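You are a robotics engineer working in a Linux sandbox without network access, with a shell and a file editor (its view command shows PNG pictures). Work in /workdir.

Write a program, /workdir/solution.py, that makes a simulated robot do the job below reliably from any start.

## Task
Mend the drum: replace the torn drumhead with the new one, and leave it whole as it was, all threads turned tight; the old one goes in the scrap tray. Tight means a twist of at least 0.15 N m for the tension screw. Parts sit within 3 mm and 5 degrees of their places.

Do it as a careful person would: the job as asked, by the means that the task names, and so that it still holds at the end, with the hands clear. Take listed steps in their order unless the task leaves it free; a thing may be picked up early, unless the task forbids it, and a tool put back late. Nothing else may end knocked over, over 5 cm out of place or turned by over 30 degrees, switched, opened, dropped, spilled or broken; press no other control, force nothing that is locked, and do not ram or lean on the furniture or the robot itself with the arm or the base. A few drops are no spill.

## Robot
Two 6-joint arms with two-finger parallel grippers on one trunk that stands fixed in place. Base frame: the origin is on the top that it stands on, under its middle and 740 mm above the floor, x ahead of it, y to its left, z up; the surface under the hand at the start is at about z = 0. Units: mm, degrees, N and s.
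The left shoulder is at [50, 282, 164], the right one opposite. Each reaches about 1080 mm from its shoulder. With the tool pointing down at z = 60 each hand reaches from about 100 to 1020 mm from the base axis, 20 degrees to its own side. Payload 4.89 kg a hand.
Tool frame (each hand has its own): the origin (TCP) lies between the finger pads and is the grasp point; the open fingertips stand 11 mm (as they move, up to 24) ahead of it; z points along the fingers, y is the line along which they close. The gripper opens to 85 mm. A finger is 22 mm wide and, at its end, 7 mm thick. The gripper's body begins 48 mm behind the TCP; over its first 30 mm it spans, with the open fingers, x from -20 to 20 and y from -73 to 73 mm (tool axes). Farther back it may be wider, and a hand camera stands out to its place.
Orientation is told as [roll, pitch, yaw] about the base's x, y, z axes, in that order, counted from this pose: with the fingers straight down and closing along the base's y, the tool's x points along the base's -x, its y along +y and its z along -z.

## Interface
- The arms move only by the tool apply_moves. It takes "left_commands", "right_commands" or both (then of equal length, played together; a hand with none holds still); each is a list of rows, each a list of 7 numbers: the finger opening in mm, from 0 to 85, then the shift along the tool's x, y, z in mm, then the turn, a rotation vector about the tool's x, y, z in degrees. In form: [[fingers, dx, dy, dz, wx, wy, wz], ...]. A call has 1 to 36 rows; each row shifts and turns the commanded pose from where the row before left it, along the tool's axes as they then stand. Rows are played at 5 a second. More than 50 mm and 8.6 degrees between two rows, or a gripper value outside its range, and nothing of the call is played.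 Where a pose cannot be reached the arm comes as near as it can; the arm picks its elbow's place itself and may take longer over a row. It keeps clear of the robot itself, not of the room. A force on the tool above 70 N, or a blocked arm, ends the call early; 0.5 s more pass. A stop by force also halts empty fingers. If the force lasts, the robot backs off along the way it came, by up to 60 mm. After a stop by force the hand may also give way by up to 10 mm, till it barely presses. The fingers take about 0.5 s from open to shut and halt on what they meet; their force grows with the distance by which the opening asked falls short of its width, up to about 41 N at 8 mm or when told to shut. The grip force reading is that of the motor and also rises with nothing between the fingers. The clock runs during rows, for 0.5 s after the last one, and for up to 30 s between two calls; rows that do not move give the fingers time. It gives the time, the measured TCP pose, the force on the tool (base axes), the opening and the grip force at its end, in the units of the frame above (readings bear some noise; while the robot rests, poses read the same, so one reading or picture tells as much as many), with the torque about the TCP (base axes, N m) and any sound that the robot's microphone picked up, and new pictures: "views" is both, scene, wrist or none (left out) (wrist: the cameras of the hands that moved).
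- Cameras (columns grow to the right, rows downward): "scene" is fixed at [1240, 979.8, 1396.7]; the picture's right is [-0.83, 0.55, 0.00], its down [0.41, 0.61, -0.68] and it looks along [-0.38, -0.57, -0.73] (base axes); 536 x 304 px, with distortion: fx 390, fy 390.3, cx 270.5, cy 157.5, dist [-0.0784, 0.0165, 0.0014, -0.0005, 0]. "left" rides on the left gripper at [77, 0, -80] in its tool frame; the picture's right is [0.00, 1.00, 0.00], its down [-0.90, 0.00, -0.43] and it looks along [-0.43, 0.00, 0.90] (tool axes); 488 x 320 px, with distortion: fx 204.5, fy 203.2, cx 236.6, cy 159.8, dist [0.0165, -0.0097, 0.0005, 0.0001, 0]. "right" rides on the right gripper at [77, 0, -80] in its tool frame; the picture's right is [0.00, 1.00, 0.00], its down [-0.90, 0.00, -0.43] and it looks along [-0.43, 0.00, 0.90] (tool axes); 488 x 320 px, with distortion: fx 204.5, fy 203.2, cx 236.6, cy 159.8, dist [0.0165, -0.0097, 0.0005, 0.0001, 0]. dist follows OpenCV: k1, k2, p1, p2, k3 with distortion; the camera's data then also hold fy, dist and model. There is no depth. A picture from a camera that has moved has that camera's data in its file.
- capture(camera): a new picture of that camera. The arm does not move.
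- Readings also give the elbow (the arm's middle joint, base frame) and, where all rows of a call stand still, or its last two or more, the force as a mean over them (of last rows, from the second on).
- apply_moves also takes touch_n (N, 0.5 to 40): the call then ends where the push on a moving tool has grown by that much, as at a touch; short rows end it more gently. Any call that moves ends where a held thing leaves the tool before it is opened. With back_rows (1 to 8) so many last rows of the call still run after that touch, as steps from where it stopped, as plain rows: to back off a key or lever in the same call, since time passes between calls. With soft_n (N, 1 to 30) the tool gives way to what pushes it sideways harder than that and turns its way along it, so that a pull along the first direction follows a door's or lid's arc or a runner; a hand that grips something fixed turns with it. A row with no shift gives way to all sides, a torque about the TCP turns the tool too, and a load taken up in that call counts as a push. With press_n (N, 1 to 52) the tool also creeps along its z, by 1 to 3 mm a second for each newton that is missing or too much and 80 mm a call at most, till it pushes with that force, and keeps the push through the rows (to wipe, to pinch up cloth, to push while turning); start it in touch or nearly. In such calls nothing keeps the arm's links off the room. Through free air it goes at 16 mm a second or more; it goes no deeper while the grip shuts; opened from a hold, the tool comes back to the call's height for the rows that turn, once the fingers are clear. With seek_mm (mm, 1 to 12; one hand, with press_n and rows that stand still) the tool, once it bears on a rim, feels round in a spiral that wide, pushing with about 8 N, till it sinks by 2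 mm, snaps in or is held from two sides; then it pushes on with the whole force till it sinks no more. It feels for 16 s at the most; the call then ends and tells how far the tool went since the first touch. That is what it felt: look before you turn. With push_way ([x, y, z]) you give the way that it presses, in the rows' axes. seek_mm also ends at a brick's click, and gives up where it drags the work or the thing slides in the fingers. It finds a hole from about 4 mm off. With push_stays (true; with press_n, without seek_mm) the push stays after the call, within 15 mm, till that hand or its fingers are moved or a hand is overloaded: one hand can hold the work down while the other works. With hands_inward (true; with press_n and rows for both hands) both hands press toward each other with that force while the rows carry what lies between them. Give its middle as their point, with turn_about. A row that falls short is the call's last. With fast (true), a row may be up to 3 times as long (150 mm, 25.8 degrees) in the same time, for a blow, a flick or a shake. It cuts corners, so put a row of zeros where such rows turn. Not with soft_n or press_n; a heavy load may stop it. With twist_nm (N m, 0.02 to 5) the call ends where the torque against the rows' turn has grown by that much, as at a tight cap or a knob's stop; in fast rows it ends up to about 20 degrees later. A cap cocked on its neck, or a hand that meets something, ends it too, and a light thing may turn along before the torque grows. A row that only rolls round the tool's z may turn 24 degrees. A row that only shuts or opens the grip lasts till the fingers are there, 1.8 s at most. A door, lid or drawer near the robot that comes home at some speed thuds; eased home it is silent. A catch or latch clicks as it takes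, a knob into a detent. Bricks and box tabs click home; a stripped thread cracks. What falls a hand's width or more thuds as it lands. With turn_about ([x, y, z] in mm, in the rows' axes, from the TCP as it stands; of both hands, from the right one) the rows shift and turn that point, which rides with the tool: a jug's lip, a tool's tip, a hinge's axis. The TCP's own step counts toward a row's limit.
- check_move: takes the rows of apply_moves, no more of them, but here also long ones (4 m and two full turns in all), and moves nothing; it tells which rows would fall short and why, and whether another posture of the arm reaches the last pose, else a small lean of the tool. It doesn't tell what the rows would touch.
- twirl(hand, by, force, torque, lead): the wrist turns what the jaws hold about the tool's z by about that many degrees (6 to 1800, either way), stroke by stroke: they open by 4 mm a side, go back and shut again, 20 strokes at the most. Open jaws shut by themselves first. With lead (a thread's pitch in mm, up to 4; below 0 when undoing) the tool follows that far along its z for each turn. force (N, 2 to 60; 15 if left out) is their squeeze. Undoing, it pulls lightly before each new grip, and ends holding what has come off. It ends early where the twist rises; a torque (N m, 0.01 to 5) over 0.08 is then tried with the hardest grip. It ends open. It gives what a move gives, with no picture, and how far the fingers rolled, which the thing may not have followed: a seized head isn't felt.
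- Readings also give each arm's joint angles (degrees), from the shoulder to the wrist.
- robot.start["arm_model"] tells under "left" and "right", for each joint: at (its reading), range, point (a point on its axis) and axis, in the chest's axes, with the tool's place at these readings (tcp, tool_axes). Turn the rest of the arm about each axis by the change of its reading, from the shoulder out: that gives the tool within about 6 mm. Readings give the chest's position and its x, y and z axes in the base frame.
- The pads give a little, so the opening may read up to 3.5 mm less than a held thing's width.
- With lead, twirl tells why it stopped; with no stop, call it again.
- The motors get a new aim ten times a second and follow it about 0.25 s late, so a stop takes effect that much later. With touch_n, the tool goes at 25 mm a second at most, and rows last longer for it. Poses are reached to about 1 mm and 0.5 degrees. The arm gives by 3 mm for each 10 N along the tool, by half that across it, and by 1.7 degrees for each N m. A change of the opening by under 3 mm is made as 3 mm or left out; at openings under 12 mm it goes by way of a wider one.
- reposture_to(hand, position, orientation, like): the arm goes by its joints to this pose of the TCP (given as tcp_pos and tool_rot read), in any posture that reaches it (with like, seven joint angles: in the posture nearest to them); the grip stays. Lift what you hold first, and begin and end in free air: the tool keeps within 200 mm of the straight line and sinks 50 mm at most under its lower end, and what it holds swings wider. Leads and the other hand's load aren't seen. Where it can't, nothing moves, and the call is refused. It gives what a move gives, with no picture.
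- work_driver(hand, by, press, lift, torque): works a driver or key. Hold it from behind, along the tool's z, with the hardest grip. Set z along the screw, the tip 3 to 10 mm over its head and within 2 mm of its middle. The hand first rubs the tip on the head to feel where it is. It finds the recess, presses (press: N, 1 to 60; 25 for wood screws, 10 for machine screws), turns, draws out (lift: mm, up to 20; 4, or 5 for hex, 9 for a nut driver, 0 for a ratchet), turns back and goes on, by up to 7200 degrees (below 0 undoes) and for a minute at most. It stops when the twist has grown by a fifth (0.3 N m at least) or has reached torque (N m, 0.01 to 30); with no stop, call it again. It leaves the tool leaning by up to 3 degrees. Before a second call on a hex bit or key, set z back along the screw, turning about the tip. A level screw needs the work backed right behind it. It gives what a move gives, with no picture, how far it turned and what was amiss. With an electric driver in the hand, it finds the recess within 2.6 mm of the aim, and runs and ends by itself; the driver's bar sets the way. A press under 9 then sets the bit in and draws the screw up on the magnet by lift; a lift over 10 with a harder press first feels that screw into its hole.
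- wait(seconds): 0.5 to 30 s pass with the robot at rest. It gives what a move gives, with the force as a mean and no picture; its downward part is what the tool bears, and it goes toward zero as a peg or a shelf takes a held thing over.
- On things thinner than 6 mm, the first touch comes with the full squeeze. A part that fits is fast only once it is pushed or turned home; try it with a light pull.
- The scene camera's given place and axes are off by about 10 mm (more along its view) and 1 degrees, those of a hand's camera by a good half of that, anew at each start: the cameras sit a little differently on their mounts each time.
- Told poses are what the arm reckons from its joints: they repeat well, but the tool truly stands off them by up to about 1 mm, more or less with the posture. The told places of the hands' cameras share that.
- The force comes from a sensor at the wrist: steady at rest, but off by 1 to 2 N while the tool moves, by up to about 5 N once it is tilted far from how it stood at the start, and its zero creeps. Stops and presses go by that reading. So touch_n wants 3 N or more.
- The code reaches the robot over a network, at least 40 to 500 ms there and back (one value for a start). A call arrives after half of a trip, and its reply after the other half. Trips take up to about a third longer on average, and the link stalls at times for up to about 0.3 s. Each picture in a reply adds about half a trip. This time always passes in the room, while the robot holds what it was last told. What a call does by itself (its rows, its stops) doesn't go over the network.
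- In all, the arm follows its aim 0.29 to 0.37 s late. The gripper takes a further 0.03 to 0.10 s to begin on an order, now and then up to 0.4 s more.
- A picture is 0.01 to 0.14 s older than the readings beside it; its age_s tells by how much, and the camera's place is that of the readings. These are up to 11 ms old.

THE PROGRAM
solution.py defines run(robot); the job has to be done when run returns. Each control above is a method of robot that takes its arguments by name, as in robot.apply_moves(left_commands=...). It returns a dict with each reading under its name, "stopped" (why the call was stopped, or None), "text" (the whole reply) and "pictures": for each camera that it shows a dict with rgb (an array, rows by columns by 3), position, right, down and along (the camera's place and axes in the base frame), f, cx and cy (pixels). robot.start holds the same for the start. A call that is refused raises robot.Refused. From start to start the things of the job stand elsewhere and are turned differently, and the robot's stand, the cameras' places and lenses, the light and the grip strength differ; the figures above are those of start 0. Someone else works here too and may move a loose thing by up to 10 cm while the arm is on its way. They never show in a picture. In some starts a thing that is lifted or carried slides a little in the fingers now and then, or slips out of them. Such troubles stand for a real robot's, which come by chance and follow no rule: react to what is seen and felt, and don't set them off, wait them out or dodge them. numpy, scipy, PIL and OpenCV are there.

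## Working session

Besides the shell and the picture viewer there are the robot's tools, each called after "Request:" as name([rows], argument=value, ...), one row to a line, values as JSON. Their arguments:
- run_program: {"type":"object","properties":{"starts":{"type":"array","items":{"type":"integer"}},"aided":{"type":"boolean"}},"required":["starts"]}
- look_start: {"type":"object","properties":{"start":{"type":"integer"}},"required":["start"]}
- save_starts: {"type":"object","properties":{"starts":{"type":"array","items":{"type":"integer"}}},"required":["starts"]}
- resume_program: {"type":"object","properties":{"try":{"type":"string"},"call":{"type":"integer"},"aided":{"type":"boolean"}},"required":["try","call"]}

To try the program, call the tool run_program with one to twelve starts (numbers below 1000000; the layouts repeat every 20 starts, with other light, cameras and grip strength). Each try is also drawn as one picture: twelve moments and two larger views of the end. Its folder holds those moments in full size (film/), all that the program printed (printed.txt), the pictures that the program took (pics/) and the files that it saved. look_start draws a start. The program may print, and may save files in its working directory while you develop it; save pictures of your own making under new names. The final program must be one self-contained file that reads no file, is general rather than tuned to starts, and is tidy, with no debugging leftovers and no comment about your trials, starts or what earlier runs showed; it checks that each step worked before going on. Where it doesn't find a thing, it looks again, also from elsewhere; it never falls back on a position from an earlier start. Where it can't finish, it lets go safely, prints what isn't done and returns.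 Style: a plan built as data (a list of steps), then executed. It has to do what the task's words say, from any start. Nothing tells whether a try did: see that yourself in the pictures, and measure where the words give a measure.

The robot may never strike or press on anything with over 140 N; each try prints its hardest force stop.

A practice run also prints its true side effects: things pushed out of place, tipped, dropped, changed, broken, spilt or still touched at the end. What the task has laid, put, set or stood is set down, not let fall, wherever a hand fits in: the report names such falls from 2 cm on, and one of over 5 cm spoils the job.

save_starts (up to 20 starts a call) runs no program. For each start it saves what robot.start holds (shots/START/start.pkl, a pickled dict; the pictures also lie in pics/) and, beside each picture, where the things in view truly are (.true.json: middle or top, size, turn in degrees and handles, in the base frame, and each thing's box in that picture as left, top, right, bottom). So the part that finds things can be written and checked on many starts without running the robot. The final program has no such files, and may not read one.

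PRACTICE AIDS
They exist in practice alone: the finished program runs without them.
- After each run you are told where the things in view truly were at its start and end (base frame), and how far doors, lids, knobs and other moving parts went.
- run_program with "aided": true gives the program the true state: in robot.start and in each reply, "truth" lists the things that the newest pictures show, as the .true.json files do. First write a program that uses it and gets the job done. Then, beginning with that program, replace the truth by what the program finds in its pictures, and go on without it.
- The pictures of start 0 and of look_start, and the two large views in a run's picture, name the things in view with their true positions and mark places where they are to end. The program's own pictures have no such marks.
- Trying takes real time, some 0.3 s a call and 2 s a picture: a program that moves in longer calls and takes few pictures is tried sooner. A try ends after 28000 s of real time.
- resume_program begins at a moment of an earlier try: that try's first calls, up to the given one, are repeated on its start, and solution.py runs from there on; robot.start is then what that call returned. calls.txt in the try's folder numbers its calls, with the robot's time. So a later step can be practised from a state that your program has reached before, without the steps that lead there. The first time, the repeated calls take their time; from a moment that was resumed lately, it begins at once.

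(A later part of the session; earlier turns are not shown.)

```bash
cd /workdir && cat src/f_job.py
```

```text
# ---------------------------------------------------------------- the job

SCREW_GRIP, SCREW_OPENING, SCREW_HANG = 141.5, 38.0, 9.0
HOOP_GRIP, HOOP_OPENING = 35.5, 25.0
STROKE, PITCH = 320.0, 1.0
TIGHT = 0.27
GENTLY = 1.5
HEAD_IN_HAND = np.array([0.0, 0.0, SCREW_HANG + 7])
LYING_SLOPE, PICKING_SLANT = 11.0, 45.0


def hanging_tip(lean):
    """Where the tip of a screw is, in the tool's axes, that hangs in the fingers at an angle."""
    return HEAD_IN_HAND + turned([0, lean, 0]) @ [0, 0, SCREW_LENGTH - 7]


def lean_of(tip):
    lean = np.degrees(np.arctan2(tip[0], tip[2] - HEAD_IN_HAND[2]))
    return lean if abs(lean) > 4 else 0.0


def tip_pose(tip, point, yaw):
    """The pose in which the held screw stands upright with its tip at a point."""
    return holding_pose(tip, point, yaw, -lean_of(tip))


class Job(Bench):
    """The steps of the job and how far it has come.

    Each part is at a named place, in a "hand", or "astray": out of the hand and not yet seen again.
    """

    def __init__(self, robot):
        super().__init__(robot)
        self.screws = dict.fromkeys(range(4), "drum")
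        self.tops = dict.fromkeys(range(4), SCREW_TOP)
        self.hole_of = {}
        self.hoop, self.old_head, self.new_head = "drum", "drum", "stand"
        self.holder, self.hold, self.tip, self.patch = None, None, None, None
        self.drum_stood, self.hoop_offset = None, np.zeros(3)

    # ------------------------------------------------------------ seeing the things as they are now

    def shape(self, name):
        if name == "drum":
            if self.hoop == "drum":
                shape = HOOP_RINGS.put([0, 0, 0], HOOP_ON_DRUM)
                for k, lug in enumerate(LUGS):
                    shape += SCREW.put(lug, self.tops[k]) if self.screws[k] == "drum" else EAR.put(lug, HOOP_ON_DRUM)
            elif "drum" in (self.old_head, self.new_head):
                shape = HEAD.put([0, 0, 0], RIM_ON_DRUM) + LUG_TOPS
            else:
                shape = SHELL + LUG_TOPS
            return (shape + DOT.put([0, 0, 0], RIM_ON_DRUM) if self.new_head == "drum" else shape).repeating(90)
        if name == "stand":
            free = self.free_holes()
            return PLATE + several(TUBE, HOLES[free], TUBE_TOP) + several(SCREW, np.delete(HOLES, free, 0), PARKED_TOP)
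        return {"new head": (HEAD + DOT).put([0, 0, 0], RIM_ON_STAND), "tray": TRAY, "hoop": HOOP}[name]

    def measure(self, arm, name, yaw=None):
        return self.find(arm, name, self.shape(name), yaw)

    def survey(self):
        """Find everything from above, and learn how the hands' cameras sit on their mounts."""
        names = ("drum", "new head", "stand", "tray")
        views = {arm: [] for arm in self.arms}
        fits = {name: (0.0, 0.0, None) for name in names}
        for count, (x, y) in enumerate(((370, 240), (540, 220), (480, 340), (640, 160))):
            self.together({arm: pose([x, -arm.side * y, 420], 0) for arm in self.arms}, grips=dict.fromkeys(self.arms, 85))
            for arm in self.arms:
                view = self.view(arm)
                views[arm].append(view)
                for name in names:
                    fit = search(view, self.shape(name), np.array([x, -arm.side * y, 0.0]), 260)
                    fits[name] = max(fits[name], fit, key=merit)
            if count and all(merit(fits[name]) > AGREES[name] for name in names):
                break
        else:
            raise Trouble("not found: " + ", ".join(name for name in names if merit(fits[name]) <= AGREES[name]))
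        self.places.update({name: fit[2] for name, fit in fits.items()})
        self.places["leaflet"] = np.mean([find_leaflet(views[arm][:1]) for arm in self.arms], axis=0)
        for arm in (self.right, self.left):
            self.tune_camera(arm, views[arm])
        self.places["leaflet"] = find_leaflet([views[arm][0] for arm in self.arms])
        for name in names:
            fit = max((search(view, self.shape(name), self.places[name], 60) for arm in self.arms for view in views[arm]), key=merit)
            self.places[name] = fit[2]

    def tune_camera(self, arm, views):
        top = at(self.places["drum"], SCREW_TOP)
        for turn, height in ((-135, 290), (-45, 230), (45, 290), (135, 230)):
            views.append(self.look(arm, top, height, arm.mid_yaw(top) + turn))
        marks, starts = [], {}
        for name, parts in MARKS.items():
            for v, view in enumerate(views):
                fit = search(view, self.shape(name), self.places[name], 25)
                if merit(fit) > AGREES[name] - 0.1:
                    starts.update({(v, len(marks) + m): spot(fit[2], part[2]) for m, part in enumerate(parts)})
            marks += [part[:2] for part in parts]
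        mount = self.mounts[arm]
        if calibrate(views, marks, starts) > 0.3 or np.abs(mount / [30, 30, 30, 3, 3, 3]).max() > 1:
            mount[:] = 0
            raise Trouble(f"the pictures of the {arm.name} camera do not agree")

    # ------------------------------------------------------------ moving the drum

    def room_at_screws(self, drum):
        return min(max(self.upright_room(arm, spot(drum, lug), SCREW_GRIP) for arm in self.arms) for lug in LUGS)

    def draw_drum_near(self):
        """Where a screw is out of easy reach, slide the drum to the nearest free place from which it is not."""
        drum = self.places["drum"]
        if self.room_at_screws(drum) > 12:
            return
        needed = {name: min(gap - 1, 135) for name, gap in gaps_on_table(drum, self.places).items() if name != "drum"}
        for distance, angle in itertools.product(np.arange(20, 200, 10), np.arange(0, 360, 15)):
            goal = drum + distance * heading(angle)
            gaps = gaps_on_table(goal, self.places)
            if all(gaps[name] > gap for name, gap in needed.items()) and self.room_at_screws(goal) > 22:
                self.drum_stood = drum if self.drum_stood is None else self.drum_stood
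                return self.slide_drum(goal)
        raise Trouble("there is no place from which all screws can be reached")

    def slide_drum_back(self):
        if self.drum_stood is not None:
            self.slide_drum(self.drum_stood)

    def slide_drum(self, goal):
        arm, hold, _ = self.choose_hoop_hold((self.places["drum"], HOOP_ON_DRUM), (goal, HOOP_ON_DRUM))
        self.measure(arm, "drum")
        self.grip_hoop(arm, hold, self.places["drum"], HOOP_ON_DRUM)
        end = self.hoop_pose(arm, hold, goal, HOOP_ON_DRUM)
        arm.go(np.r_[end[:5], arm.aim[5] + wrap(end[5] - arm.aim[5])], step=8)
        arm.fingers(HOOP_OPENING)
        self.places["drum"] = goal
        self.measure(arm, "drum")
        if apart(self.places["drum"], goal) > 8:
            raise Trouble("the drum did not follow the hand")

    # ------------------------------------------------------------ handling a screw

    def lug(self, k):
        return spot(self.places["drum"], LUGS[k])

    def hole(self, j):
        return spot(self.places["stand"], HOLES[j])

    def free_holes(self):
        taken = [self.hole_of[k] for k, where in self.screws.items() if where == "stand"]
        return [j for j in range(4) if j not in taken]

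    def choose_hand_and_hole(self, k):
        """The hand and the stand's hole for a screw, such that the screws still in the drum are served too."""
        waiting = [k] + [n for n, where in self.screws.items() if where == "drum" and n != k]
        at_lug = {(arm, n): self.upright_room(arm, self.lug(n), SCREW_GRIP) for arm in self.arms for n in range(4)}
        at_hole = {(arm, j): self.upright_room(arm, self.hole(j), PARKED_TOP) for arm in self.arms for j in range(4)}

        def room(arm, n, j):
            return min(at_lug[arm, n], at_hole[arm, j], 30.0 if arm is self.left else 29.0)

        def rooms(holes):
            return sorted(max(room(arm, n, j) for arm in self.arms) for n, j in zip(waiting, holes))

        hole = max(itertools.permutations(self.free_holes(), len(waiting)), key=rooms)[0]
        return max(self.arms, key=lambda arm: room(arm, k, hole)), hole

    def hole_pose(self, arm, j, z, tip):
        """A screw's tip at a height over a hole: fingers closing along the row, the camera away from the drum."""
        towards_drum = bearing(self.places["drum"] - self.places["stand"])
        yaw = towards_drum + wrap(self.places["stand"][2] + 90 - towards_drum, 180)
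        choices = [arm.fit(tip_pose(tip, at(self.hole(j), z), yaw + turn)) for turn in (0, 180)]
        return max(choices, key=lambda p: min(self.room(arm, p), 5.0))

    def grip_screw(self, arm):
        arm.grasp("screw", 21.5, 27.0)

    def over_screw(self, arm, k, way):
        """Bring the open fingers round a screw on the drum, ready to undo it (way 1) or do it up (way -1)."""
        view = self.measure(arm, "drum")
        point = screw_head(view, self.lug(k), self.tops[k], 8 if self.tops[k] >= LOOSE_TOP else 3)
        point = self.lug(k) if point is None else point
        start = pose(at(point, SCREW_GRIP), arm.mid_yaw(point) - way * STROKE / 2)
        self.approach(arm, start, SCREW_OPENING)
        return start

    def turn(self, arm, k, by, step=23.5, **options):
        """Turn a gripped screw, following its thread. False if it was stopped."""
        begin = arm.aim
        end = begin + [0, 0, by / 360 * PITCH, 0, 0, by]
        whole = self.play({arm: between(begin, end, 45.0, step)}, **options)
        self.tops[k] += (arm.aim[5] - begin[5]) / 360 * PITCH
        return whole

    def regrip(self, arm, start):
        """Let go of the screw and roll back for another stroke. Gives the force on the free hand."""
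        arm.fingers(SCREW_OPENING)
        arm.go(np.r_[start[:5], arm.aim[5]])
        arm.roll(start[5])
        arm.settle(start, 1.2)
        unloaded = arm.force
        self.grip_screw(arm)
        return unloaded

    def holds_fast(self, arm, unloaded):
        """Pull at the gripped screw until it follows or resists. If the thread holds it, go back down."""
        aim, height = arm.aim, arm.pose[2]
        for pull in np.arange(3.0, 9.0, 1.2):
            self.play({arm: [raised(aim, aim[2] + pull)] * 4})
            if (unloaded - arm.force)[2] > 2.2:
                arm.go(aim)
                return True
            if arm.pose[2] > height + 2.5:
                break
        return False

    def touch_down(self, arm, point, z):
        """Bring the held screw's tip over a point and lower it towards z. Gives how far short it stops."""
        above = tip_pose(self.tip, at(point, point_of(arm.aim, self.tip)[2]), arm.aim[5])
        arm.settle(above, 0.5)
        arm.go(tip_pose(self.tip, at(point, z - 3), above[5]), step=GENTLY, touch_n=3.5)
        return point_of(arm.pose, self.tip)[2] - z

    def feel_in(self, arm, hole, z, slack):
        """Lower the held screw through a hole until its tip is about at z. Gives how far off the hole was found."""
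        for offset in ROUND_ABOUT:
            if self.touch_down(arm, hole + offset, z) < slack:
                return offset
            arm.shift([0, 0, 4])
        self.tip = None
        raise Trouble("the screw does not find its hole")

    def find_tip(self, arm):
        """Where the held screw's tip is in the tool's axes, as seen against the drumhead; None if it is not seen."""
        self.stow(self.other(arm))
        self.travel(arm, arm.fit(pose(at(self.places["drum"], TRAVEL_HEIGHT) + 20 * heading(arm.aim[5]), arm.aim[5])))
        view, now = self.view(arm), arm.pose
        fits = []
        for lean in (0, -8, 8, -16, 16):
            guess = point_of(now, hanging_tip(lean))
            agreement, seen = pinpoint(view, TIP.put([0, 0, now[5]]), guess, guess[2])
            fits.append((agreement - 0.006 * abs(lean), (at(seen, guess[2]) - now[:3]) @ axes(now)))
        agreement, tip = max(fits, key=lambda fit: fit[0])
        return tip if agreement > 0.5 else None

    # ------------------------------------------------------------ taking screws out

    def take_out_screw(self, k):
        """Bring a screw to the stand from wherever it is."""
        moves = {"drum": self.unscrew, "hand": self.park_screw, "astray": self.look_for_screw}
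        for _ in range(8):
            if self.screws[k] == "stand":
                return
            moves[self.screws[k]](k)
        raise Trouble("the screw does not stay in the stand")

    def unscrew(self, k):
        arm, self.hole_of[k] = self.choose_hand_and_hole(k)
        start = self.over_screw(arm, k, 1)
        unloaded = arm.force
        self.grip_screw(arm)
        for stroke in range(16):
            if self.tops[k] > LOOSE_TOP - 0.5 and not self.holds_fast(arm, unloaded):
                break
            if stroke:
                unloaded = self.regrip(arm, start)
            self.turn(arm, k, STROKE)
        else:
            raise Trouble("the screw does not come out")
        self.holder, self.screws[k], self.tip = arm, "hand", hanging_tip(0)
        if not arm.shift([0, 0, 45], touch_n=GUARD):
            raise Trouble("the screw catches in the hoop")

    def park_screw(self, k):
        """Stand the held screw in its hole. One that hangs in an unknown way is laid down to be taken afresh."""
        arm, j = self.holder, self.hole_of[k]
        if self.tip is None:
            self.tip = self.find_tip(arm)
        if self.tip is None:
            self.lay_screw_down(arm)
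        else:
            self.measure(arm, "stand", self.hole_pose(arm, j, TUBE_TOP, self.tip)[5])
            self.approach(arm, self.hole_pose(arm, j, TUBE_TOP + 14, self.tip))
            self.feel_in(arm, self.hole(j), PARKED_TOP - SCREW_LENGTH, 26)
        arm.fingers(SCREW_OPENING)
        self.screws[k] = "astray"

    def look_for_screw(self, k):
        """See whether a screw stands in the stand or in the drum; else find where it lies and pick it up."""
        view = self.measure(self.holder, "stand")
        for j in self.free_holes():
            if screw_head(view, self.hole(j), PARKED_TOP, 5) is not None:
                self.screws[k], self.hole_of[k] = "stand", j
                return
        view = self.measure(self.holder, "drum")
        if screw_head(view, self.lug(k), LOOSE_TOP, 8) is not None:
            self.screws[k], self.tops[k] = "drum", LOOSE_TOP
        else:
            self.pick_up_screw(k, *self.find_lying_screw())

    # ------------------------------------------------------------ a screw that has fallen over

    def find_lying_screw(self):
        """The middle of a lying screw's head, and the direction of its tip."""
        views = []
        middle = (self.places["drum"] + self.places["stand"]) / 2
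        for offsets in (((0, 70), (-90, -70), (0, -70)), ((-90, 250), (60, 250)), ((-90, -250), (60, -250))):
            for offset in offsets:
                point = at(middle[:2] + offset, 0)
                views.append(self.look(self.nearest_hand(point), point, 380, 180 * len(views) - 90))
< truncated lines 312-449 >
..., out + hold[1], tilt))

    def hoop_room(self, arm, hold, *stations):
        """The room that a hand has for carrying the hoop from one station (place, height) to another."""
        poses = [self.hoop_pose(arm, hold, *station) for station in stations]
        room = min(self.room(arm, q, hoop_load(hold)) for p in poses for q in np.linspace(p, self.aloft(arm, p), 5))
        return room if room < 0 or self.way(arm, *poses, hoop_load(hold)) else 0.0

    def choose_hoop_hold(self, *stations):
        """The hand and the hold (where on the hoop, the tool's yaw from there) with most room, and that room."""
        holds = itertools.product(self.arms, itertools.product((45, 135, 225, 315), (90, -90)))
        choices = [(arm, hold, min(self.hoop_room(arm, hold, *stations), 25.0)) for arm, hold in holds]
        return max(choices, key=lambda choice: choice[2])

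    def grip_hoop(self, arm, hold, *station):
        self.stow(self.other(arm))
        self.approach(arm, self.hoop_pose(arm, hold, *station), HOOP_OPENING)
        arm.grasp("hoop", 1.5, 8.0)

    def lift_hoop(self, arm, hold, *station):
        self.grip_hoop(arm, hold, *station)
        arm.load = hoop_load(hold)
        self.holder, self.hold, self.hoop = arm, hold, "hand"
        arm.shift([0, 0, 30], step=5)

    def lower_hoop(self, arm, z):
        """Lower the held hoop until it rests. Gives how much higher than z that is."""
        arm.go(raised(arm.aim, z + HOOP_GRIP - 5), step=GENTLY, touch_n=5)
        return arm.pose[2] - z - HOOP_GRIP

    def free_patch(self, station):
        """A patch of the table for the hoop that looks bare, with a hand and a hold that bring it there."""
        source = station[0]
        points = [np.array([x, y, 0.0]) for x in np.arange(200, 640, 15) for y in np.arange(-600, 600, 15)]
        gaps = np.array([min(*gaps_on_table(point, self.places).values(), 130) for point in points])
        cramped = [max(0, *(290 - apart(point, arm.base) for arm in self.arms)) for point in points]
        costs = 0.2 * np.array(cramped) + 0.01 * np.array([apart(point, source) for point in points]) - gaps
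        tried, seen = [], []
        for index in np.argsort(costs):
            point = points[index]
            if gaps[index] < 100 or any(apart(point, other) < 25 for other in tried):
                continue
            tried.append(point)
            for turn in (0, -45, 45, -90, 90):
                place = at(point, source[2] + turn)
                arm, hold, room = self.choose_hoop_hold(station, (place, 0.0))
                if room > 6:
                    seen.append((clutter(self.look(arm, point, 260), point, 100), place, arm, hold))
                    break
            if len(seen) > 2 or seen and seen[-1][0] < 0.004:
                break
        if not seen:
            raise Trouble("there is no free place for the hoop")
        return min(seen, key=lambda option: option[0])[1:]

    def lay_hoop_aside(self):
        """Bring the hoop to a free patch of the table from wherever it is."""
        if self.hoop == "drum":
            self.patch, arm, hold = self.free_patch((self.places["drum"], HOOP_ON_DRUM))
            self.measure(arm, "drum")
            self.lift_hoop(arm, hold, self.places["drum"], HOOP_ON_DRUM)
        elif self.hoop == "astray":
            station = self.locate("hoop", HOOP, at(self.places["drum"], LUG_TOP - 5))
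            if station[1] < 4 and np.abs(station[2]).max() < 3:
                self.hoop = "table"
            else:
                self.patch, arm, hold = self.free_patch(station)
                self.lift_hoop(arm, hold, *station)
        if self.hoop == "hand":
            arm = self.holder
            self.approach(arm, self.hoop_pose(arm, self.hold, self.patch, 20.0))
            self.lower_hoop(arm, 0.0)
            arm.fingers(HOOP_OPENING)
            self.hoop, self.places["hoop"] = "astray", self.patch
            self.measure(arm, "hoop")
            self.hoop = "table"

    def check_hold(self, arm):
        """See from the ear under the camera how the hoop has turned in the fingers."""
        view, now = self.view(arm), arm.pose
        out = now[5] - self.hold[1]
        place = at(now[:3] - HOOP_WALL * heading(out), out - self.hold[0])
        ear = min((spot(place, lug) for lug in LUGS), key=lambda point: apart(point, view.camera()[0]))
        agreement, seen = pinpoint(view, EAR, ear, now[2] - HOOP_GRIP - 1)
        if agreement < 0.4 or abs(apart(seen, place) - apart(ear, place)) > 4:
            raise Trouble("the hoop hangs askew in the fingers")
        self.hold = self.hold[0] - wrap(bearing(seen - place) - bearing(ear - place)), self.hold[1]

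    def put_hoop_back(self):
        self.lay_hoop_aside()
        arm, hold, _ = self.choose_hoop_hold((self.places["hoop"], 0.0), (self.places["drum"], HOOP_ON_DRUM))
        view = self.measure(arm, "drum")
        head = self.places["drum"]
        shell = refine([view], (LUG_TOPS + wall(85, RIM_ON_DRUM, HOOP_ON_DRUM + 9)).repeating(90), head)[0]
        goal = at(shell + 0.3 * (head - shell), shell[2])
        self.measure(arm, "hoop")
        self.patch = self.places["hoop"]
        self.lift_hoop(arm, hold, self.patch, 0.0)
        self.travel(arm, self.hoop_pose(arm, hold, goal, HOOP_ON_DRUM))
        self.check_hold(arm)
        above = self.hoop_pose(arm, self.hold, goal, HOOP_ON_DRUM + 24)
        self.approach(arm, above)
        for offset in ROUND_ABOUT[:7]:
            arm.go(above + np.r_[offset, 0, 0, 0])
            if -4 < self.lower_hoop(arm, HOOP_ON_DRUM) < 6:
                break
            arm.go(raised(arm.aim, above[2]))
        else:
            raise Trouble("the hoop does not go down over the head")
        arm.fingers(HOOP_OPENING)
        self.hoop, self.places["hoop"] = "astray", goal
        self.find(arm, "hoop", HOOP.put([0, 0, 0], HOOP_ON_DRUM) + DOT.put([0, 0, 0], RIM_ON_DRUM))
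        if max(apart(spot(self.places["hoop"], lug), spot(shell, lug)) for lug in LUGS) > 3:
            raise Trouble("the hoop's ears are not over the lugs")
        self.hoop, self.places["drum"], self.hoop_offset = "drum", self.places["hoop"], shell - self.places["hoop"]

    # ------------------------------------------------------------ the drumheads

    def forces(self):
        self.play({arm: [arm.aim] * 3 for arm in self.arms})
        return np.array([arm.force for arm in self.arms])

    def squeeze(self, unloaded, line):
        left, right = (self.forces() - unloaded) @ heading(line)
        return (left - right) / 2

    def carry(self, start, end, turn=0.0, step=25.0, **options):
        """Move both hands as one, so that the point between them goes from start to end."""
        count = int(np.ceil(max((np.linalg.norm(end - start) + np.radians(abs(turn)) * 110) / step, abs(turn) / 5, 1)))
        paths = {arm: [] for arm in self.arms}
        for share, arm in itertools.product(np.linspace(0, 1, count + 1)[1:], self.arms):
            rot = turned([0, 0, share * turn])
            point = start + share * (end - start) + rot @ (arm.aim[:3] - start)
            paths[arm].append(pose_from(point, rot @ axes(arm.aim), arm.aim[5] + share * turn))
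        return self.play(paths, **options)

    def spread(self, line, by):
        self.together({arm: arm.aim + np.r_[-arm.side * by * heading(line), 0, 0, 0] for arm in self.arms}, step=2.0)

    def lift_head(self, point, line, slants):
        """Take a drumhead's rim between the two hands and lift it."""
        poses = {arm: arm.fit(clasp_pose(arm, point, point[2], line, slants[arm], 8.0)) for arm in self.arms}
        self.stow(self.left)
        for arm in (self.right, self.left):
            self.travel(arm, poses[arm], CLASP_OPENING)
        if not self.together(poses, touch_n=GUARD):
            raise Trouble("a hand met something beside the drumhead")
        for arm in self.arms:
            arm.settle(poses[arm])
        unloaded = self.forces()
        self.spread(line, -9.5)
        for _ in range(8):
            if self.squeeze(unloaded, line) > 7:
                break
            self.spread(line, -1.0)
        else:
            raise Trouble("the drumhead is not between the hands")
        self.carry(point, at(point, CARRY_HEIGHT), step=8)
        if self.squeeze(unloaded, line) < 3:
            raise Trouble("the drumhead has left the hands")

    def release_head(self, line):
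        self.spread(line, 8.0)
        self.together({arm: self.aloft(arm, arm.aim) for arm in self.arms}, step=20)
        for arm in self.arms:
            arm.trust_readings(1.0)

    def scrap_old_head(self):
        self.measure(self.left, "tray")
        tray = self.places["tray"]
        if self.old_head == "drum":
            self.measure(self.right, "drum")
            source = at(self.places["drum"], RIM_ON_DRUM)
        else:
            source = at(*self.locate("old head", HEAD, at(self.places["new head"], RIM_ON_STAND))[:2])
        if apart(source, tray) > 20 or source[2] > TRAY_TOP:
            target = at(tray, RIM_IN_TRAY + 2)
            slants = list(itertools.product((0, 10, -10), (0, 10, -10), (0, -180)))
            first, last, slants = plan_clasp(self.arms, self.places, source, target, slants, tray[2] + 45)
            self.old_head, self.places["old head"] = "astray", at(source, 0)
            self.lift_head(source, first, slants)
            self.places["old head"] = at(tray, 0)
            self.carry(at(source, CARRY_HEIGHT), at(target, CARRY_HEIGHT), last - first)
            self.carry(at(target, CARRY_HEIGHT), target, touch_n=GUARD)
            self.release_head(last)
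        self.find(self.left, "old head", HEAD.put([0, 0, 0], RIM_IN_TRAY))
        if apart(self.places["old head"], tray) > 20:
            raise Trouble("the old head does not lie in the tray")
        self.old_head = "tray"

    def seat_new_head(self):
        if self.new_head == "stand":
            self.measure(self.right, "drum")
            self.measure(self.right, "new head")
            source = at(self.places["new head"], RIM_ON_STAND)
        else:
            source = at(*self.locate("loose head", HEAD + DOT, at(self.places["tray"], RIM_IN_TRAY))[:2])
        shell = self.places["drum"]
        target, above = at(shell, RIM_ON_DRUM), at(shell, RIM_ON_DRUM + 24)
        slants = list(itertools.product((0, 10, -10, 20, -20), (0, 10, -10), (-180,)))
        first, last, slants = plan_clasp(self.arms, self.places, source, target, slants)
        self.new_head, self.places["loose head"] = "astray", at(source, 0)
        self.lift_head(source, first, slants)
        self.places["loose head"] = at(shell, 0)
        self.carry(at(source, CARRY_HEIGHT), at(target, CARRY_HEIGHT), last - first)
        self.carry(at(target, CARRY_HEIGHT), above)
        for _ in range(3):
            agreement, _, seen = search(self.view(self.right), DOT, at(target, 0), 10, above[2])
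            if agreement < 0.6 or apart(seen, target) < 0.7:
                break
            self.carry(at(seen, above[2]), above)
        self.carry(above, at(target, RIM_ON_DRUM - 1), step=2)
        self.release_head(last)
        self.find(self.right, "loose head", (HEAD + DOT).put([0, 0, 0], RIM_ON_DRUM))
        if apart(self.places["loose head"], shell) > 3:
            raise Trouble("the new head is not centred on the shell")
        self.new_head = "drum"

    # ------------------------------------------------------------ setbacks and the end

    def clear_hands(self):
        for arm in self.arms:
            self.stow(arm)

    def recover(self):
        """After a setback, bring the hands up. They let go of all but a free part that comes along."""
        for arm in self.arms:
            arm.trust_readings(1.0)
            clear = raised(arm.aim, max(arm.aim[2], TRAVEL_HEIGHT - 30))
            carries = arm.holds and "hand" in (self.hoop, *self.screws.values())
            if not (carries and arm.go(clear, step=3, touch_n=4)):
                if arm.grip == 0:
                    arm.fingers(arm.opening + 14)
                arm.go(clear, step=20)
        if self.holder and not self.holder.holds:
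            self.screws = {k: "astray" if where == "hand" else where for k, where in self.screws.items()}
            if self.hoop == "hand":
                middle = point_of(self.holder.aim, hoop_load(self.hold).mean(axis=0))
                self.hoop, self.places["hoop"] = "astray", at(middle, self.patch[2])

    def give_up(self):
        """Set down whatever is still held, and bring the hands up."""
        self.recover()
        for arm in self.arms:
            if arm.holds:
                arm.go(raised(arm.aim, FINGERTIP + 2), step=3, touch_n=4)
                arm.fingers(arm.opening + 14)
        self.recover()


def hoop_load(hold):
    """Points round the held hoop, in the tool's axes."""
    middle = np.array([0.0, np.sign(hold[1]) * HOOP_WALL, HOOP_GRIP - 10])
    return middle + 90 * heading(np.arange(0, 360, 20))


def clutter(view, point, radius):
    """The share of a round patch of the table in which a picture shows edges."""
    offsets = np.arange(-radius - 12, radius + 13, 3.0)
    flat, covered = view.from_above(point[0] + offsets, point[1] + offsets, 0)
    inside = covered & (np.hypot(*np.meshgrid(offsets, offsets)) < radius)
    grey = np.log(flat.mean(2) + 8)
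    detail = np.abs(ndimage.gaussian_filter(grey, 1) - ndimage.gaussian_filter(grey, 3))
    return (detail[inside] > 0.07).mean() if inside.mean() > 0.3 else 1.0


CROSSWISE = (0, 2, 1, 3)
PLAN = [
    ("find the things", Job.survey),
    ("bring the drum within reach", Job.draw_drum_near),
    *((f"take out screw {k + 1}", Job.take_out_screw, k) for k in CROSSWISE),
    ("lay the hoop aside", Job.lay_hoop_aside),
    ("put the torn head in the scrap tray", Job.scrap_old_head),
    ("seat the new head", Job.seat_new_head),
    ("put the hoop back", Job.put_hoop_back),
    *((f"put in screw {k + 1}", Job.put_in_screw, k) for k in CROSSWISE),
    *((f"run screw {k + 1} down", Job.run_screw_down, k) for k in CROSSWISE),
    *((f"tighten screw {k + 1}", Job.tighten_screw, k) for k in CROSSWISE),
    ("slide the drum back", Job.slide_drum_back),
    ("clear the hands", Job.clear_hands),
]
ATTEMPTS = 5


def attempt(job, name, action, *arguments):
    """Do one step, trying again after a setback. False if it could not be done."""
    for count in range(ATTEMPTS):
        try:
            if count:
                job.recover()
            action(job, *arguments)
            return True
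        except (Trouble, job.robot.Refused) as trouble:
            print(f"{name}: {trouble}")
    return False


def run(robot):
    job = Job(robot)
    for index, step in enumerate(PLAN):
        if not attempt(job, *step):
            attempt(job, "let go", Job.give_up)
            print("Not done:", "; ".join(name for name, *_ in PLAN[index:]))
            return
    print("The drum is mended.")
```

```bash
cd /workdir && sed -n 305,455p src/f_job.py
```

```text
        """The middle of a lying screw's head, and the direction of its tip."""
        views = []
        middle = (self.places["drum"] + self.places["stand"]) / 2
        for offsets in (((0, 70), (-90, -70), (0, -70)), ((-90, 250), (60, 250)), ((-90, -250), (60, -250))):
            for offset in offsets:
                point = at(middle[:2] + offset, 0)
                views.append(self.look(self.nearest_hand(point), point, 380, 180 * len(views) - 90))
            spots = [p for p in brass_spots(views) if off_leaflet(p[None], self.places["leaflet"])[0] > 10]
            fits = [(max((search(view, LYING_SCREW, at(p, 0), 12, p[2]) for view in views), key=merit), p[2]) for p in spots]
            for (_, _, place), z in sorted(fits, key=lambda fit: -merit(fit[0]))[:2]:
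                arm = self.nearest_hand(place)
                close = [self.look(arm, at(place, z), max(TRAVEL_HEIGHT, z + 150), place[2] + turn) for turn in (90, -90)]
                place = max((search(view, LYING_SCREW, place, 12, z) for view in close), key=merit)[2]
                place, z, _ = refine(close, LYING_SCREW, place, z, free_lift=True)
                if match(close, LYING_SCREW, place, z)[0] > AGREES["lying screw"]:
                    return at(place, z), place[2]
        raise Trouble("the fallen screw was not found")

    def picking_room(self, arm, head, way, slant):
        """The room that a hand has at a lying screw, slanted towards its tip, and the pose for that."""
        p = arm.fit(holding_pose(HEAD_IN_HAND, head, way + 180, slant))
        return min(self.room(arm, p), self.room(arm, self.aloft(arm, p)), room_over_table(limbs(arm, p), self.places)), p

    def pick_up_screw(self, k, head, way):
        """Take a lying screw by its head: where it lies free, with a slanted hand that can stand it up."""
        lies_flat = head[2] < 20 and min(gaps_on_table(head + 30 * heading(way), self.places).values()) > 20
        arm, self.hole_of[k] = self.choose_hand_and_hole(k)
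        room, p = self.picking_room(arm, head, way, PICKING_SLANT)
        tip = hanging_tip(90 - LYING_SLOPE - PICKING_SLANT) if lies_flat and room > 5 else None
        if tip is None:
            choices = itertools.product((arm, self.other(arm)), (0, 180), (0, 20, -20))
            options = [(*self.picking_room(hand, head, way + turn, slant), hand) for hand, turn, slant in choices]
            _, p, arm = max(options, key=lambda option: min(option[0], 8.0))
        self.stow(self.other(arm))
        self.approach(arm, raised(p, p[2] + 10), SCREW_OPENING)
        if not arm.go(raised(p, p[2] - 4), step=GENTLY, touch_n=4):
            arm.shift([0, 0, 1])
        self.grip_screw(arm)
        self.holder, self.screws[k], self.tip = arm, "hand", tip
        arm.shift([0, 0, 30], step=10)

    def lay_screw_down(self, arm):
        """Lower the held screw onto the bare table, turned so that a slanted hand has room at it."""
        points = [np.array([x, y, 14.0]) for x in np.arange(300, 660, 30) for y in np.arange(-480, 500, 30)]
        points = [point for point in points if min(gaps_on_table(point, self.places).values()) > 65]
        for point in sorted(points, key=lambda point: apart(point, self.places["stand"])):
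            for way in range(0, 360, 45):
                upright, p = self.picking_room(arm, point, way, 0)
                if min(upright, *(self.picking_room(arm, point, way + turn, PICKING_SLANT)[0] for turn in (0, 25, -25))) > 12:
                    self.approach(arm, raised(p, SCREW_HANG + SCREW_LENGTH + 10))
                    arm.go(p, step=GENTLY, touch_n=4)
                    return
        raise Trouble("there is no free place for the screw")

    # ------------------------------------------------------------ putting screws in

    def put_in_screw(self, k):
        self.take_out_screw(k)
        j = self.hole_of[k]

        def room(arm):
            return min(self.upright_room(arm, self.lug(k), SCREW_GRIP), self.upright_room(arm, self.hole(j), PARKED_TOP), 30.0)

        arm, straight = max(self.arms, key=room), hanging_tip(0)
        self.measure(arm, "stand", self.hole_pose(arm, j, TUBE_TOP, straight)[5])
        self.holder, self.screws[k], self.tip = arm, "astray", None
        self.approach(arm, self.hole_pose(arm, j, PARKED_TOP - SCREW_LENGTH, straight), SCREW_OPENING)
        self.grip_screw(arm)
        self.screws[k] = "hand"
        arm.shift([0, 0, 45], step=10)
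        self.start_screw(arm, k)

    def find_shell(self, arm):
        """The place of the shell under the hoop: by its screws, or else by how the hoop was laid on it."""
        view = self.measure(arm, "drum")
        shell = self.places["drum"] + self.hoop_offset
        heads = [SCREW.put(LUGS[k], self.tops[k]) for k, where in self.screws.items() if where == "drum"]
        return refine([view], sum(heads, Shape(period=90)), shell)[0] if len(heads) > 1 else shell

    def start_screw(self, arm, k):
        """Bring the held screw through its ear into its lug, and turn it in by one turn."""
        self.tip = self.find_tip(arm)
        if self.tip is None or lean_of(self.tip):
            raise Trouble("the screw hangs askew in the fingers")
        lug = spot(self.find_shell(arm), LUGS[k])
        yaw = arm.mid_yaw(lug) + STROKE / 2
        self.approach(arm, tip_pose(self.tip, at(self.lug(k), EAR_TOP + 14), yaw - 60))
        unloaded = arm.rest()
        lug += self.feel_in(arm, self.lug(k), LUG_TOP + 14, 4)
        through_ear = arm.aim
        if not any(self.try_thread(arm, lug + offset, yaw - 60, unloaded) for offset in ROUND_ABOUT[:7]):
            arm.go(through_ear, step=3)
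            self.tip = None
            raise Trouble("the screw does not find its thread")
        self.screws[k], self.tops[k] = "drum", LOOSE_TOP
        unloaded = self.regrip(arm, pose(at(point_of(arm.pose, self.tip), SCREW_GRIP), yaw))
        self.turn(arm, k, -STROKE, twist_nm=0.1)
        if not self.holds_fast(arm, unloaded):
            self.screws[k], self.tip = "hand", None
            raise Trouble("the screw has not taken the thread")
        arm.fingers(SCREW_OPENING)

    def try_thread(self, arm, point, yaw, unloaded):
        """Set the held screw down at a point, turn it backwards to seat it, then forwards. True if it has caught."""
        arm.go(raised(arm.aim, LUG_TOP + 6 + self.tip[2]))
        if not arm.go(tip_pose(self.tip, at(point, LUG_TOP + 6), yaw), step=1.0, touch_n=3):
            return False
        if self.touch_down(arm, point, LOOSE_TOP - SCREW_LENGTH - 2) < -2:
            return False
        for turn in (25, 50, 0):
            arm.go(tip_pose(self.tip, point_of(arm.aim, self.tip), yaw + turn), press_n=4)
            arm.trust_readings(1.0)
        return self.holds_fast(arm, unloaded)

    def run_screw_down(self, k, step=23.5, twist=0.1):
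        """Turn a screw in until it bears on the hoop. Gives the hand, and the pose at which its strokes begin."""
        arm = max(self.arms, key=lambda arm: min(self.upright_room(arm, self.lug(k), SCREW_GRIP), 30.0))
        start = self.over_screw(arm, k, -1)
        self.grip_screw(arm)
        for _ in range(10):
            if not self.turn(arm, k, -STROKE, step, twist_nm=twist):
                arm.fingers(SCREW_OPENING)
                return arm, start
            self.regrip(arm, start)
        raise Trouble("the screw turns without going down")

    def tighten_screw(self, k):
        arm, start = self.run_screw_down(k, 12.0, 0.08)
        arm.roll(start[5])
        arm.rest()
        unloaded = arm.twist
        self.grip_screw(arm)
        for _ in range(40):
            self.turn(arm, k, -2.5 if arm.twist - unloaded > 0.06 else -4.0)
            if arm.twist - unloaded > TIGHT:
                return arm.fingers(SCREW_OPENING)
        raise Trouble("the screw does not get tight")

    # ------------------------------------------------------------ the hoop

    def hoop_pose(self, arm, hold, place, z, tilt=(0.0, 0.0)):
        """The pose in which the fingers straddle the hoop's wall midway between two ears."""
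        out = place[2] + hold[0]
        point = at(place, z) + turned([*tilt, 0]) @ (HOOP_WALL * heading(out) + HOOP_GRIP * UP)
        return arm.fit(pose(point, out + hold[1], tilt))

    def hoop_room(self, arm, hold, *stations):
        """The room that a hand has for carrying the hoop from one station (place, height) to another."""
        poses = [self.hoop_pose(arm, hold, *station) for station in stations]
        room = min(self.room(arm, q, hoop_load(hold)) for p in poses for q in np.linspace(p, self.aloft(arm, p), 5))
        return room if room < 0 or self.way(arm, *poses, hoop_load(hold)) else 0.0
```

```bash
cd /workdir && cat src/e_bench.py src/dev.py lg.py res.py mk.sh
```

```text
# ---------------------------------------------------------------- getting about and looking

TRAVEL_HEIGHT = 230.0
CAMERA_OUT, CAMERA_UP = 77.0, 80.0
GUARD = 5.0
LOAD_MARGIN = 35.0
AGREES = {"drum": 0.48, "new head": 0.65, "stand": 0.5, "tray": 0.62, "hoop": 0.48, "old head": 0.5,
          "loose head": 0.55, "lying screw": 0.52}


class Bench(Rig):
    """The robot together with what it has seen of the table."""

    def __init__(self, robot):
        super().__init__(robot)
        self.places = {}
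        self.mounts = {arm: np.zeros(6) for arm in self.arms}

    def room(self, arm, p, load=None, other_at=None):
        """The least gap that an arm at a pose and its load (points in the tool's axes) leave to anything."""
        other = self.other(arm)
        body, beside = limbs(arm, p), limbs(other, other.home if other_at is None else other_at)
        gaps = [room_around(body, self.places), room_between(body, beside)]
        if load is not None and body is not None:
            carried = np.c_[p[:3] + load @ axes(p).T, np.full(len(load), LOAD_MARGIN)]
            gaps += [off_leaflet(carried[:, :3], self.places["leaflet"]).min() - 15,
                     room_between(carried, beside), room_between(carried, body[UPPER_ARM])]
        return min(gaps)

    def aloft(self, arm, p):
        """The pose at travelling height over a pose, or a little lower where the arm has more room there."""
        choices = [raised(p, max(p[2], TRAVEL_HEIGHT - less)) for less in (0, 15, 30)]
        return max(choices, key=lambda choice: min(self.room(arm, choice), 12.0))

    def upright_room(self, arm, point, z):
        p = pose(at(point, z), arm.mid_yaw(point))
        return min(self.room(arm, p), self.room(arm, self.aloft(arm, p)))

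    def nearest_hand(self, point):
        def ease(arm):
            return min(self.upright_room(arm, point, TRAVEL_HEIGHT), 20.0) - 0.01 * apart(point, arm.base)

        return max(self.arms, key=ease)

    def way(self, arm, start, end, load=None, other_at=None):
        """The corners of a clear way from above one pose to above another, or None."""
        def room(*corners):
            poses = [p for a, b in zip(corners, corners[1:]) for p in between(a, b, 45.0, 20.0)]
            return min(self.room(arm, p, load, other_at) for p in poses)

        start, end = self.aloft(arm, start), self.aloft(arm, end)
        enough = min(15.0, room(start, start), room(end, end)) - 2
        middle = (start + end) / 2
        back = np.r_[heading(bearing(arm.base - middle[:3])), 0, 0, 0]
        detours = ((80, 0), (0, -80), (60, 80), (80, -80), (150, 80), (150, 180))
        ways = [[start, end]] + [[start, raised(middle + pull * back, middle[2] + rise), end] for rise, pull in detours]
        rooms = []
        for corners in ways:
            rooms.append(room(*corners))
            if rooms[-1] >= enough:
                break
        return ways[np.argmax(rooms)] if max(rooms) >= 0 else None

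    def travel(self, arm, target, grip=None):
        """Take a hand up and across until it stands over a target, clear of all that is on the table."""
        way = self.way(arm, arm.aim, target, arm.load, self.other(arm).aim)
        if way is None:
            raise Trouble(f"the {arm.name} arm has no clear way")
        if grip is not None and arm.aim[2] < way[0][2] - 1:
            arm.go(way[0])
        if not arm.go(*way, grip=grip):
            raise Trouble(f"the {arm.name} arm was stopped on its way")
        arm.trust_readings()

    def stow(self, arm):
        if np.abs(arm.aim - arm.home).max() > 20:
            self.travel(arm, arm.home)

    def approach(self, arm, target, grip=None):
        """Travel to a target and come down to it, stopping at any touch."""
        self.travel(arm, target, grip)
        if not arm.go(target, touch_n=GUARD):
            raise Trouble(f"the {arm.name} hand met something on its way down")
        arm.settle(target)

    def view(self, arm):
        return View(self.robot.capture(camera=arm.name)["pictures"][arm.name], self.mounts[arm])

    def look(self, arm, point, height, yaw=None):
        """A picture from about that height with a point in the middle of what the fingers leave free."""
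        self.stow(self.other(arm))
        yaw = arm.aim[5] if yaw is None else yaw
        ahead = CAMERA_OUT - (height + CAMERA_UP - point[2]) * np.tan(np.radians(10))
        back = bearing(arm.base - point)
        shifts = [np.zeros(3)] + [far * heading(back + angle) for far in (30, 70, 130) for angle in (0, 180, 90, -90)]
        for shift, turn in itertools.product(shifts, (0, 45, -45, 90, -90, 135, -135, 180)):
            viewpoint = arm.fit(pose(at(point, height) + ahead * heading(yaw + turn) + shift, yaw + turn))
            if self.room(arm, viewpoint, arm.load) > 12 and self.way(arm, arm.aim, viewpoint, arm.load):
                self.travel(arm, viewpoint)
                return self.view(arm)
        raise Trouble(f"the {arm.name} hand cannot get a view")

    def find(self, arm, name, shape, yaw=None):
        """Measure where a thing is, looking from higher up and from other sides if need be. Gives the picture."""
        top = shape.points[:, 2].max()
        span = np.linalg.norm(shape.points[:, :2], axis=1).max()
        yaw = arm.aim[5] if yaw is None else yaw
        misses = 0
        for _ in range(7):
            known = self.places[name]
            height = max(TRAVEL_HEIGHT, top + 2.4 * span - CAMERA_UP) + 120 * (misses % 2)
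            view = self.look(arm, at(known, top), height, yaw + 70 * (misses // 2))
            fit = search(view, shape, known, 150)
            if merit(fit) < AGREES[name]:
                misses += 1
                continue
            self.places[name], misses = fit[2], 0
            if apart(fit[2], known) < 20 and view.picture["position"][2] < height + CAMERA_UP + 20:
                return view
        raise Trouble(f"the {name} was not found")

    def locate(self, name, shape, lookalike):
        """Find a thing that may lie at any height and askew, though not at the point of something that looks like it.

        Gives its place, lift and tilt.
        """
        def other_thing(place, lift):
            return apart(place, lookalike) < 15 and abs(lift - lookalike[2]) < 16

        arm = self.nearest_hand(self.places[name])
        for height, turn in ((340, 0), (440, 90), (440, 180)):
            view = self.look(arm, at(self.places[name], 50), height, arm.aim[5] + turn)
            fits = [(*search(view, shape, self.places[name], 0.7 * height, lift), lift) for lift in range(0, 111, 10)]
            place, lift = max(fits, key=lambda fit: merit(fit) * (not other_thing(*fit[2:])))[2:]
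            close = [self.look(arm, at(place, lift), lift + 210, arm.mid_yaw(place) + side) for side in (-120, 0, 120)]
            tilts = [(0, 0), *(12 * heading(np.arange(0, 360, 60))[:, :2])]
            lies = [refine(close, shape, place, lift, tilt, True, True) for tilt in tilts]
            lie = max(lies, key=lambda lie: match(close, shape, *lie)[0])
            if match(close, shape, *lie)[0] > AGREES[name] and not other_thing(*lie[:2]):
                self.places[name] = lie[0]
                return lie
        raise Trouble(f"the {name} was not found")

# ---- development hooks
import pickle, time, traceback
TRUTH={}
class Spy:
    def __init__(s,robot):
        s.r=robot; s.start=robot.start; s.Refused=robot.Refused; s.n=0; s.last=robot.start; s.note(robot.start); s.log=open('log.txt','w'); s.k=0
    def note(s,r):
        new={}
        for t in r.get('truth') or []:
            if 'centre' in t: new.setdefault(t['name'],[]).append(t)
        TRUTH.update(new)
    def say(s,*a): print(*a,file=s.log,flush=True)
    def apply_moves(s,**k):
        L=s.last=s.r.apply_moves(**k); s.n+=1
        ex=[l.replace('the force on the tool changed by as much as was asked','TOUCH').split('; the commanded')[0][:200] for l in L['text'].split('\n') if not l.startswith(('left_','right_','chest','time')) and 'joints allow' not in l and 'so far' not in l]
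        for h in('left','right'):
            if h+'_commands' in k:
                s.say(f"#{s.n} t={L['time_s']} {h[0]}",L[h+'_tcp_pos'],L[h+'_tool_rot'],'F',L.get(h+'_mean force',L[h+'_contact_force']),'T',L[h+'_torque'],'o',L[h+'_opening'],L[h+'_grasp_force'],{a:b for a,b in k.items() if 'commands' not in a} or '',*[('!! ' if 'TOUCH' not in e and 'torque grew' not in e else '')+e for e in ex])
        return L
    def capture(s,camera):
        r=s.r.capture(camera=camera); s.n+=1; s.note(r); s.pic=r
        return r
def r1(a): return np.round(np.asarray(a,float),1).tolist()
_view=Bench.view
def view(self,arm):
    v=_view(self,arm); S=self.robot; name=f'v{S.n:04d}{arm.name[0]}'
    state={k:getattr(self,k,None) for k in('screws','tops','tip','patch','hole_of','hoop','old_head','new_head','places','hold')}
    pickle.dump(dict(pic=v.picture,truth=S.pic.get('truth'),mount=v.mount.copy(),state=state,aim=arm.aim,pose=arm.pose,step=getattr(S,'step','')),open(name+'.pkl','wb'))
    S.say(f'#{S.n} view',name,[(t['name'].split()[-1][-4:] if 'head' not in t['name'] else t['name'][:3],t['centre'],t['yaw'],t['tilt']) for t in S.pic.get('truth') or [] if 'centre' in t and 'leaf' not in t['name'] and t['name']!='drumhead stand'])
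    return v
Bench.view=view
_search=search
def search(view,shape,near,reach,lift=0.0):
    f=_search(view,shape,near,reach,lift)
    if reach in(8,10,150): SPY.say('   fit',reach,round(f[0],2),round(f[1],2),r1(f[2]),'was',r1(near))
    return f
_pin=pinpoint
def pinpoint(view,shape,near,lift=0.0):
    f=_pin(view,shape,near,lift); SPY.say('   pin',len(shape.points),round(f[0],2),r1(f[1][:2]),'off',r1(f[1][:2]-near[:2])); return f
_cal=calibrate
def calibrate(views,marks,starts):
    r=_cal(views,marks,starts); SPY.say('   calibrated',round(r,2),r1(views[0].mount),len(starts)); return r
_pc=plan_clasp
def plan_clasp(*a,**k):
    r=_pc(*a,**k); SPY.say('   clasp',r[0],r[1],list(r[2].values())); return r
_attempt=attempt
def attempt(job,name,action,*a):
    S=job.robot; S.step=name; S.say('== STEP',name,'call',S.n,{k:r1(v) for k,v in job.places.items()} if 'reach' in name else '')
    pickle.dump(dict(n=S.n,state={k:(getattr(v,'name',v) if k=='holder' else v) for k,v in job.__dict__.items() if k not in('robot','reply','left','right','arms','mounts')},mounts=[job.mounts[x] for x in job.arms]),open('state_'+name.replace(' ','_')+'.pkl','wb'))
    def act(job,*a):
        try: action(job,*a)
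        except Exception as e: S.say('!! TROUBLE',repr(e)); raise
    return _attempt(job,name,act,*a)
_run=run
def run(robot):
    global SPY
    SPY=Spy(robot); t0=time.process_time()
    try: _run(SPY)
    except Exception: traceback.print_exc(); SPY.say('!! CRASH',traceback.format_exc())
    print('time',SPY.last['time_s'],'calls',SPY.n,'cpu',round(time.process_time()-t0))
import sys,re,glob
"""lg.py RUN 'step text' [from to] [-v only views/fits]"""
L=open(glob.glob(f'runs/{sys.argv[1]}/log.txt')[0]).read().split('\n')
a=[x for x in sys.argv[2:] if not x.startswith('--')]
if a and a[0]:
    i=[k for k,l in enumerate(L) if l.startswith('== STEP') and a[0] in l][0]; j=([k for k,l in enumerate(L) if l.startswith('== STEP') and k>i]+[len(L)])[0]; L=L[i:j]
if '--v' in sys.argv: L=[l for l in L if ' t=' not in l or '!!' in l]
if '--m' in sys.argv: L=[l for l in L if ' view ' not in l]
for l in L[int(a[1]) if len(a)>1 else 0:int(a[2]) if len(a)>2 else None]:
    l=re.sub(r"[\[\],'(){}]",'',l); l=re.sub(r'(\d)\.0\b',r'\1',l); l=l.replace('the torque grew by the amount asked','TWIST').replace('stopped in row','row').replace(' hand:','')
    l=re.sub(r' T (\S+) (\S+) ',' T ',l) if '--t' not in sys.argv else l
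    print(l[:int(230 if ' view ' in l else 170)])
"""res.py RUN 'step' [experiment.py]: build solution.py that goes on from that step; prints the call number"""
import sys,glob,pickle,base64,subprocess,numpy as np
run,step=sys.argv[1:3]
f=glob.glob(f'runs/{run}/state_*{step.replace(" ","_")}*.pkl'); assert len(f)==1,f
d=pickle.load(open(f[0],'rb')); name=f[0].split('state_')[1][:-4].replace('_',' ')
def plain(x):
    if isinstance(x,np.ndarray): return f'np.array({x.tolist()})'
    if isinstance(x,dict): return '{'+','.join(f'{k!r}:{plain(v)}' for k,v in x.items())+'}'
    if isinstance(x,(tuple,list)): return '('+''.join(plain(v)+',' for v in x)+')'
    if isinstance(x,np.generic): return repr(x.item())
    return repr(x)
open('v/resume.py','w').write(f'''
_init=Job.__init__
def init(self,robot):
    _init(self,robot); self.__dict__.update({plain(d['state'])})
    self.holder=getattr(self,self.holder) if self.holder else None
    for a,m in zip(self.arms,{plain(d['mounts'])}): self.mounts[a][:]=m
    robot.n={d['n']}
Job.__init__=init
PLAN=PLAN[[s[0] for s in PLAN].index({name!r}):]
''')
subprocess.run(['./mk.sh','src/dev.py','v/resume.py',*sys.argv[3:]]); print('call',d['n'])
#!/bin/sh
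cd /workdir; cat src/[a-z]_*.py > final.py; cat final.py "$@" > solution.py; python -c "import solution"
```

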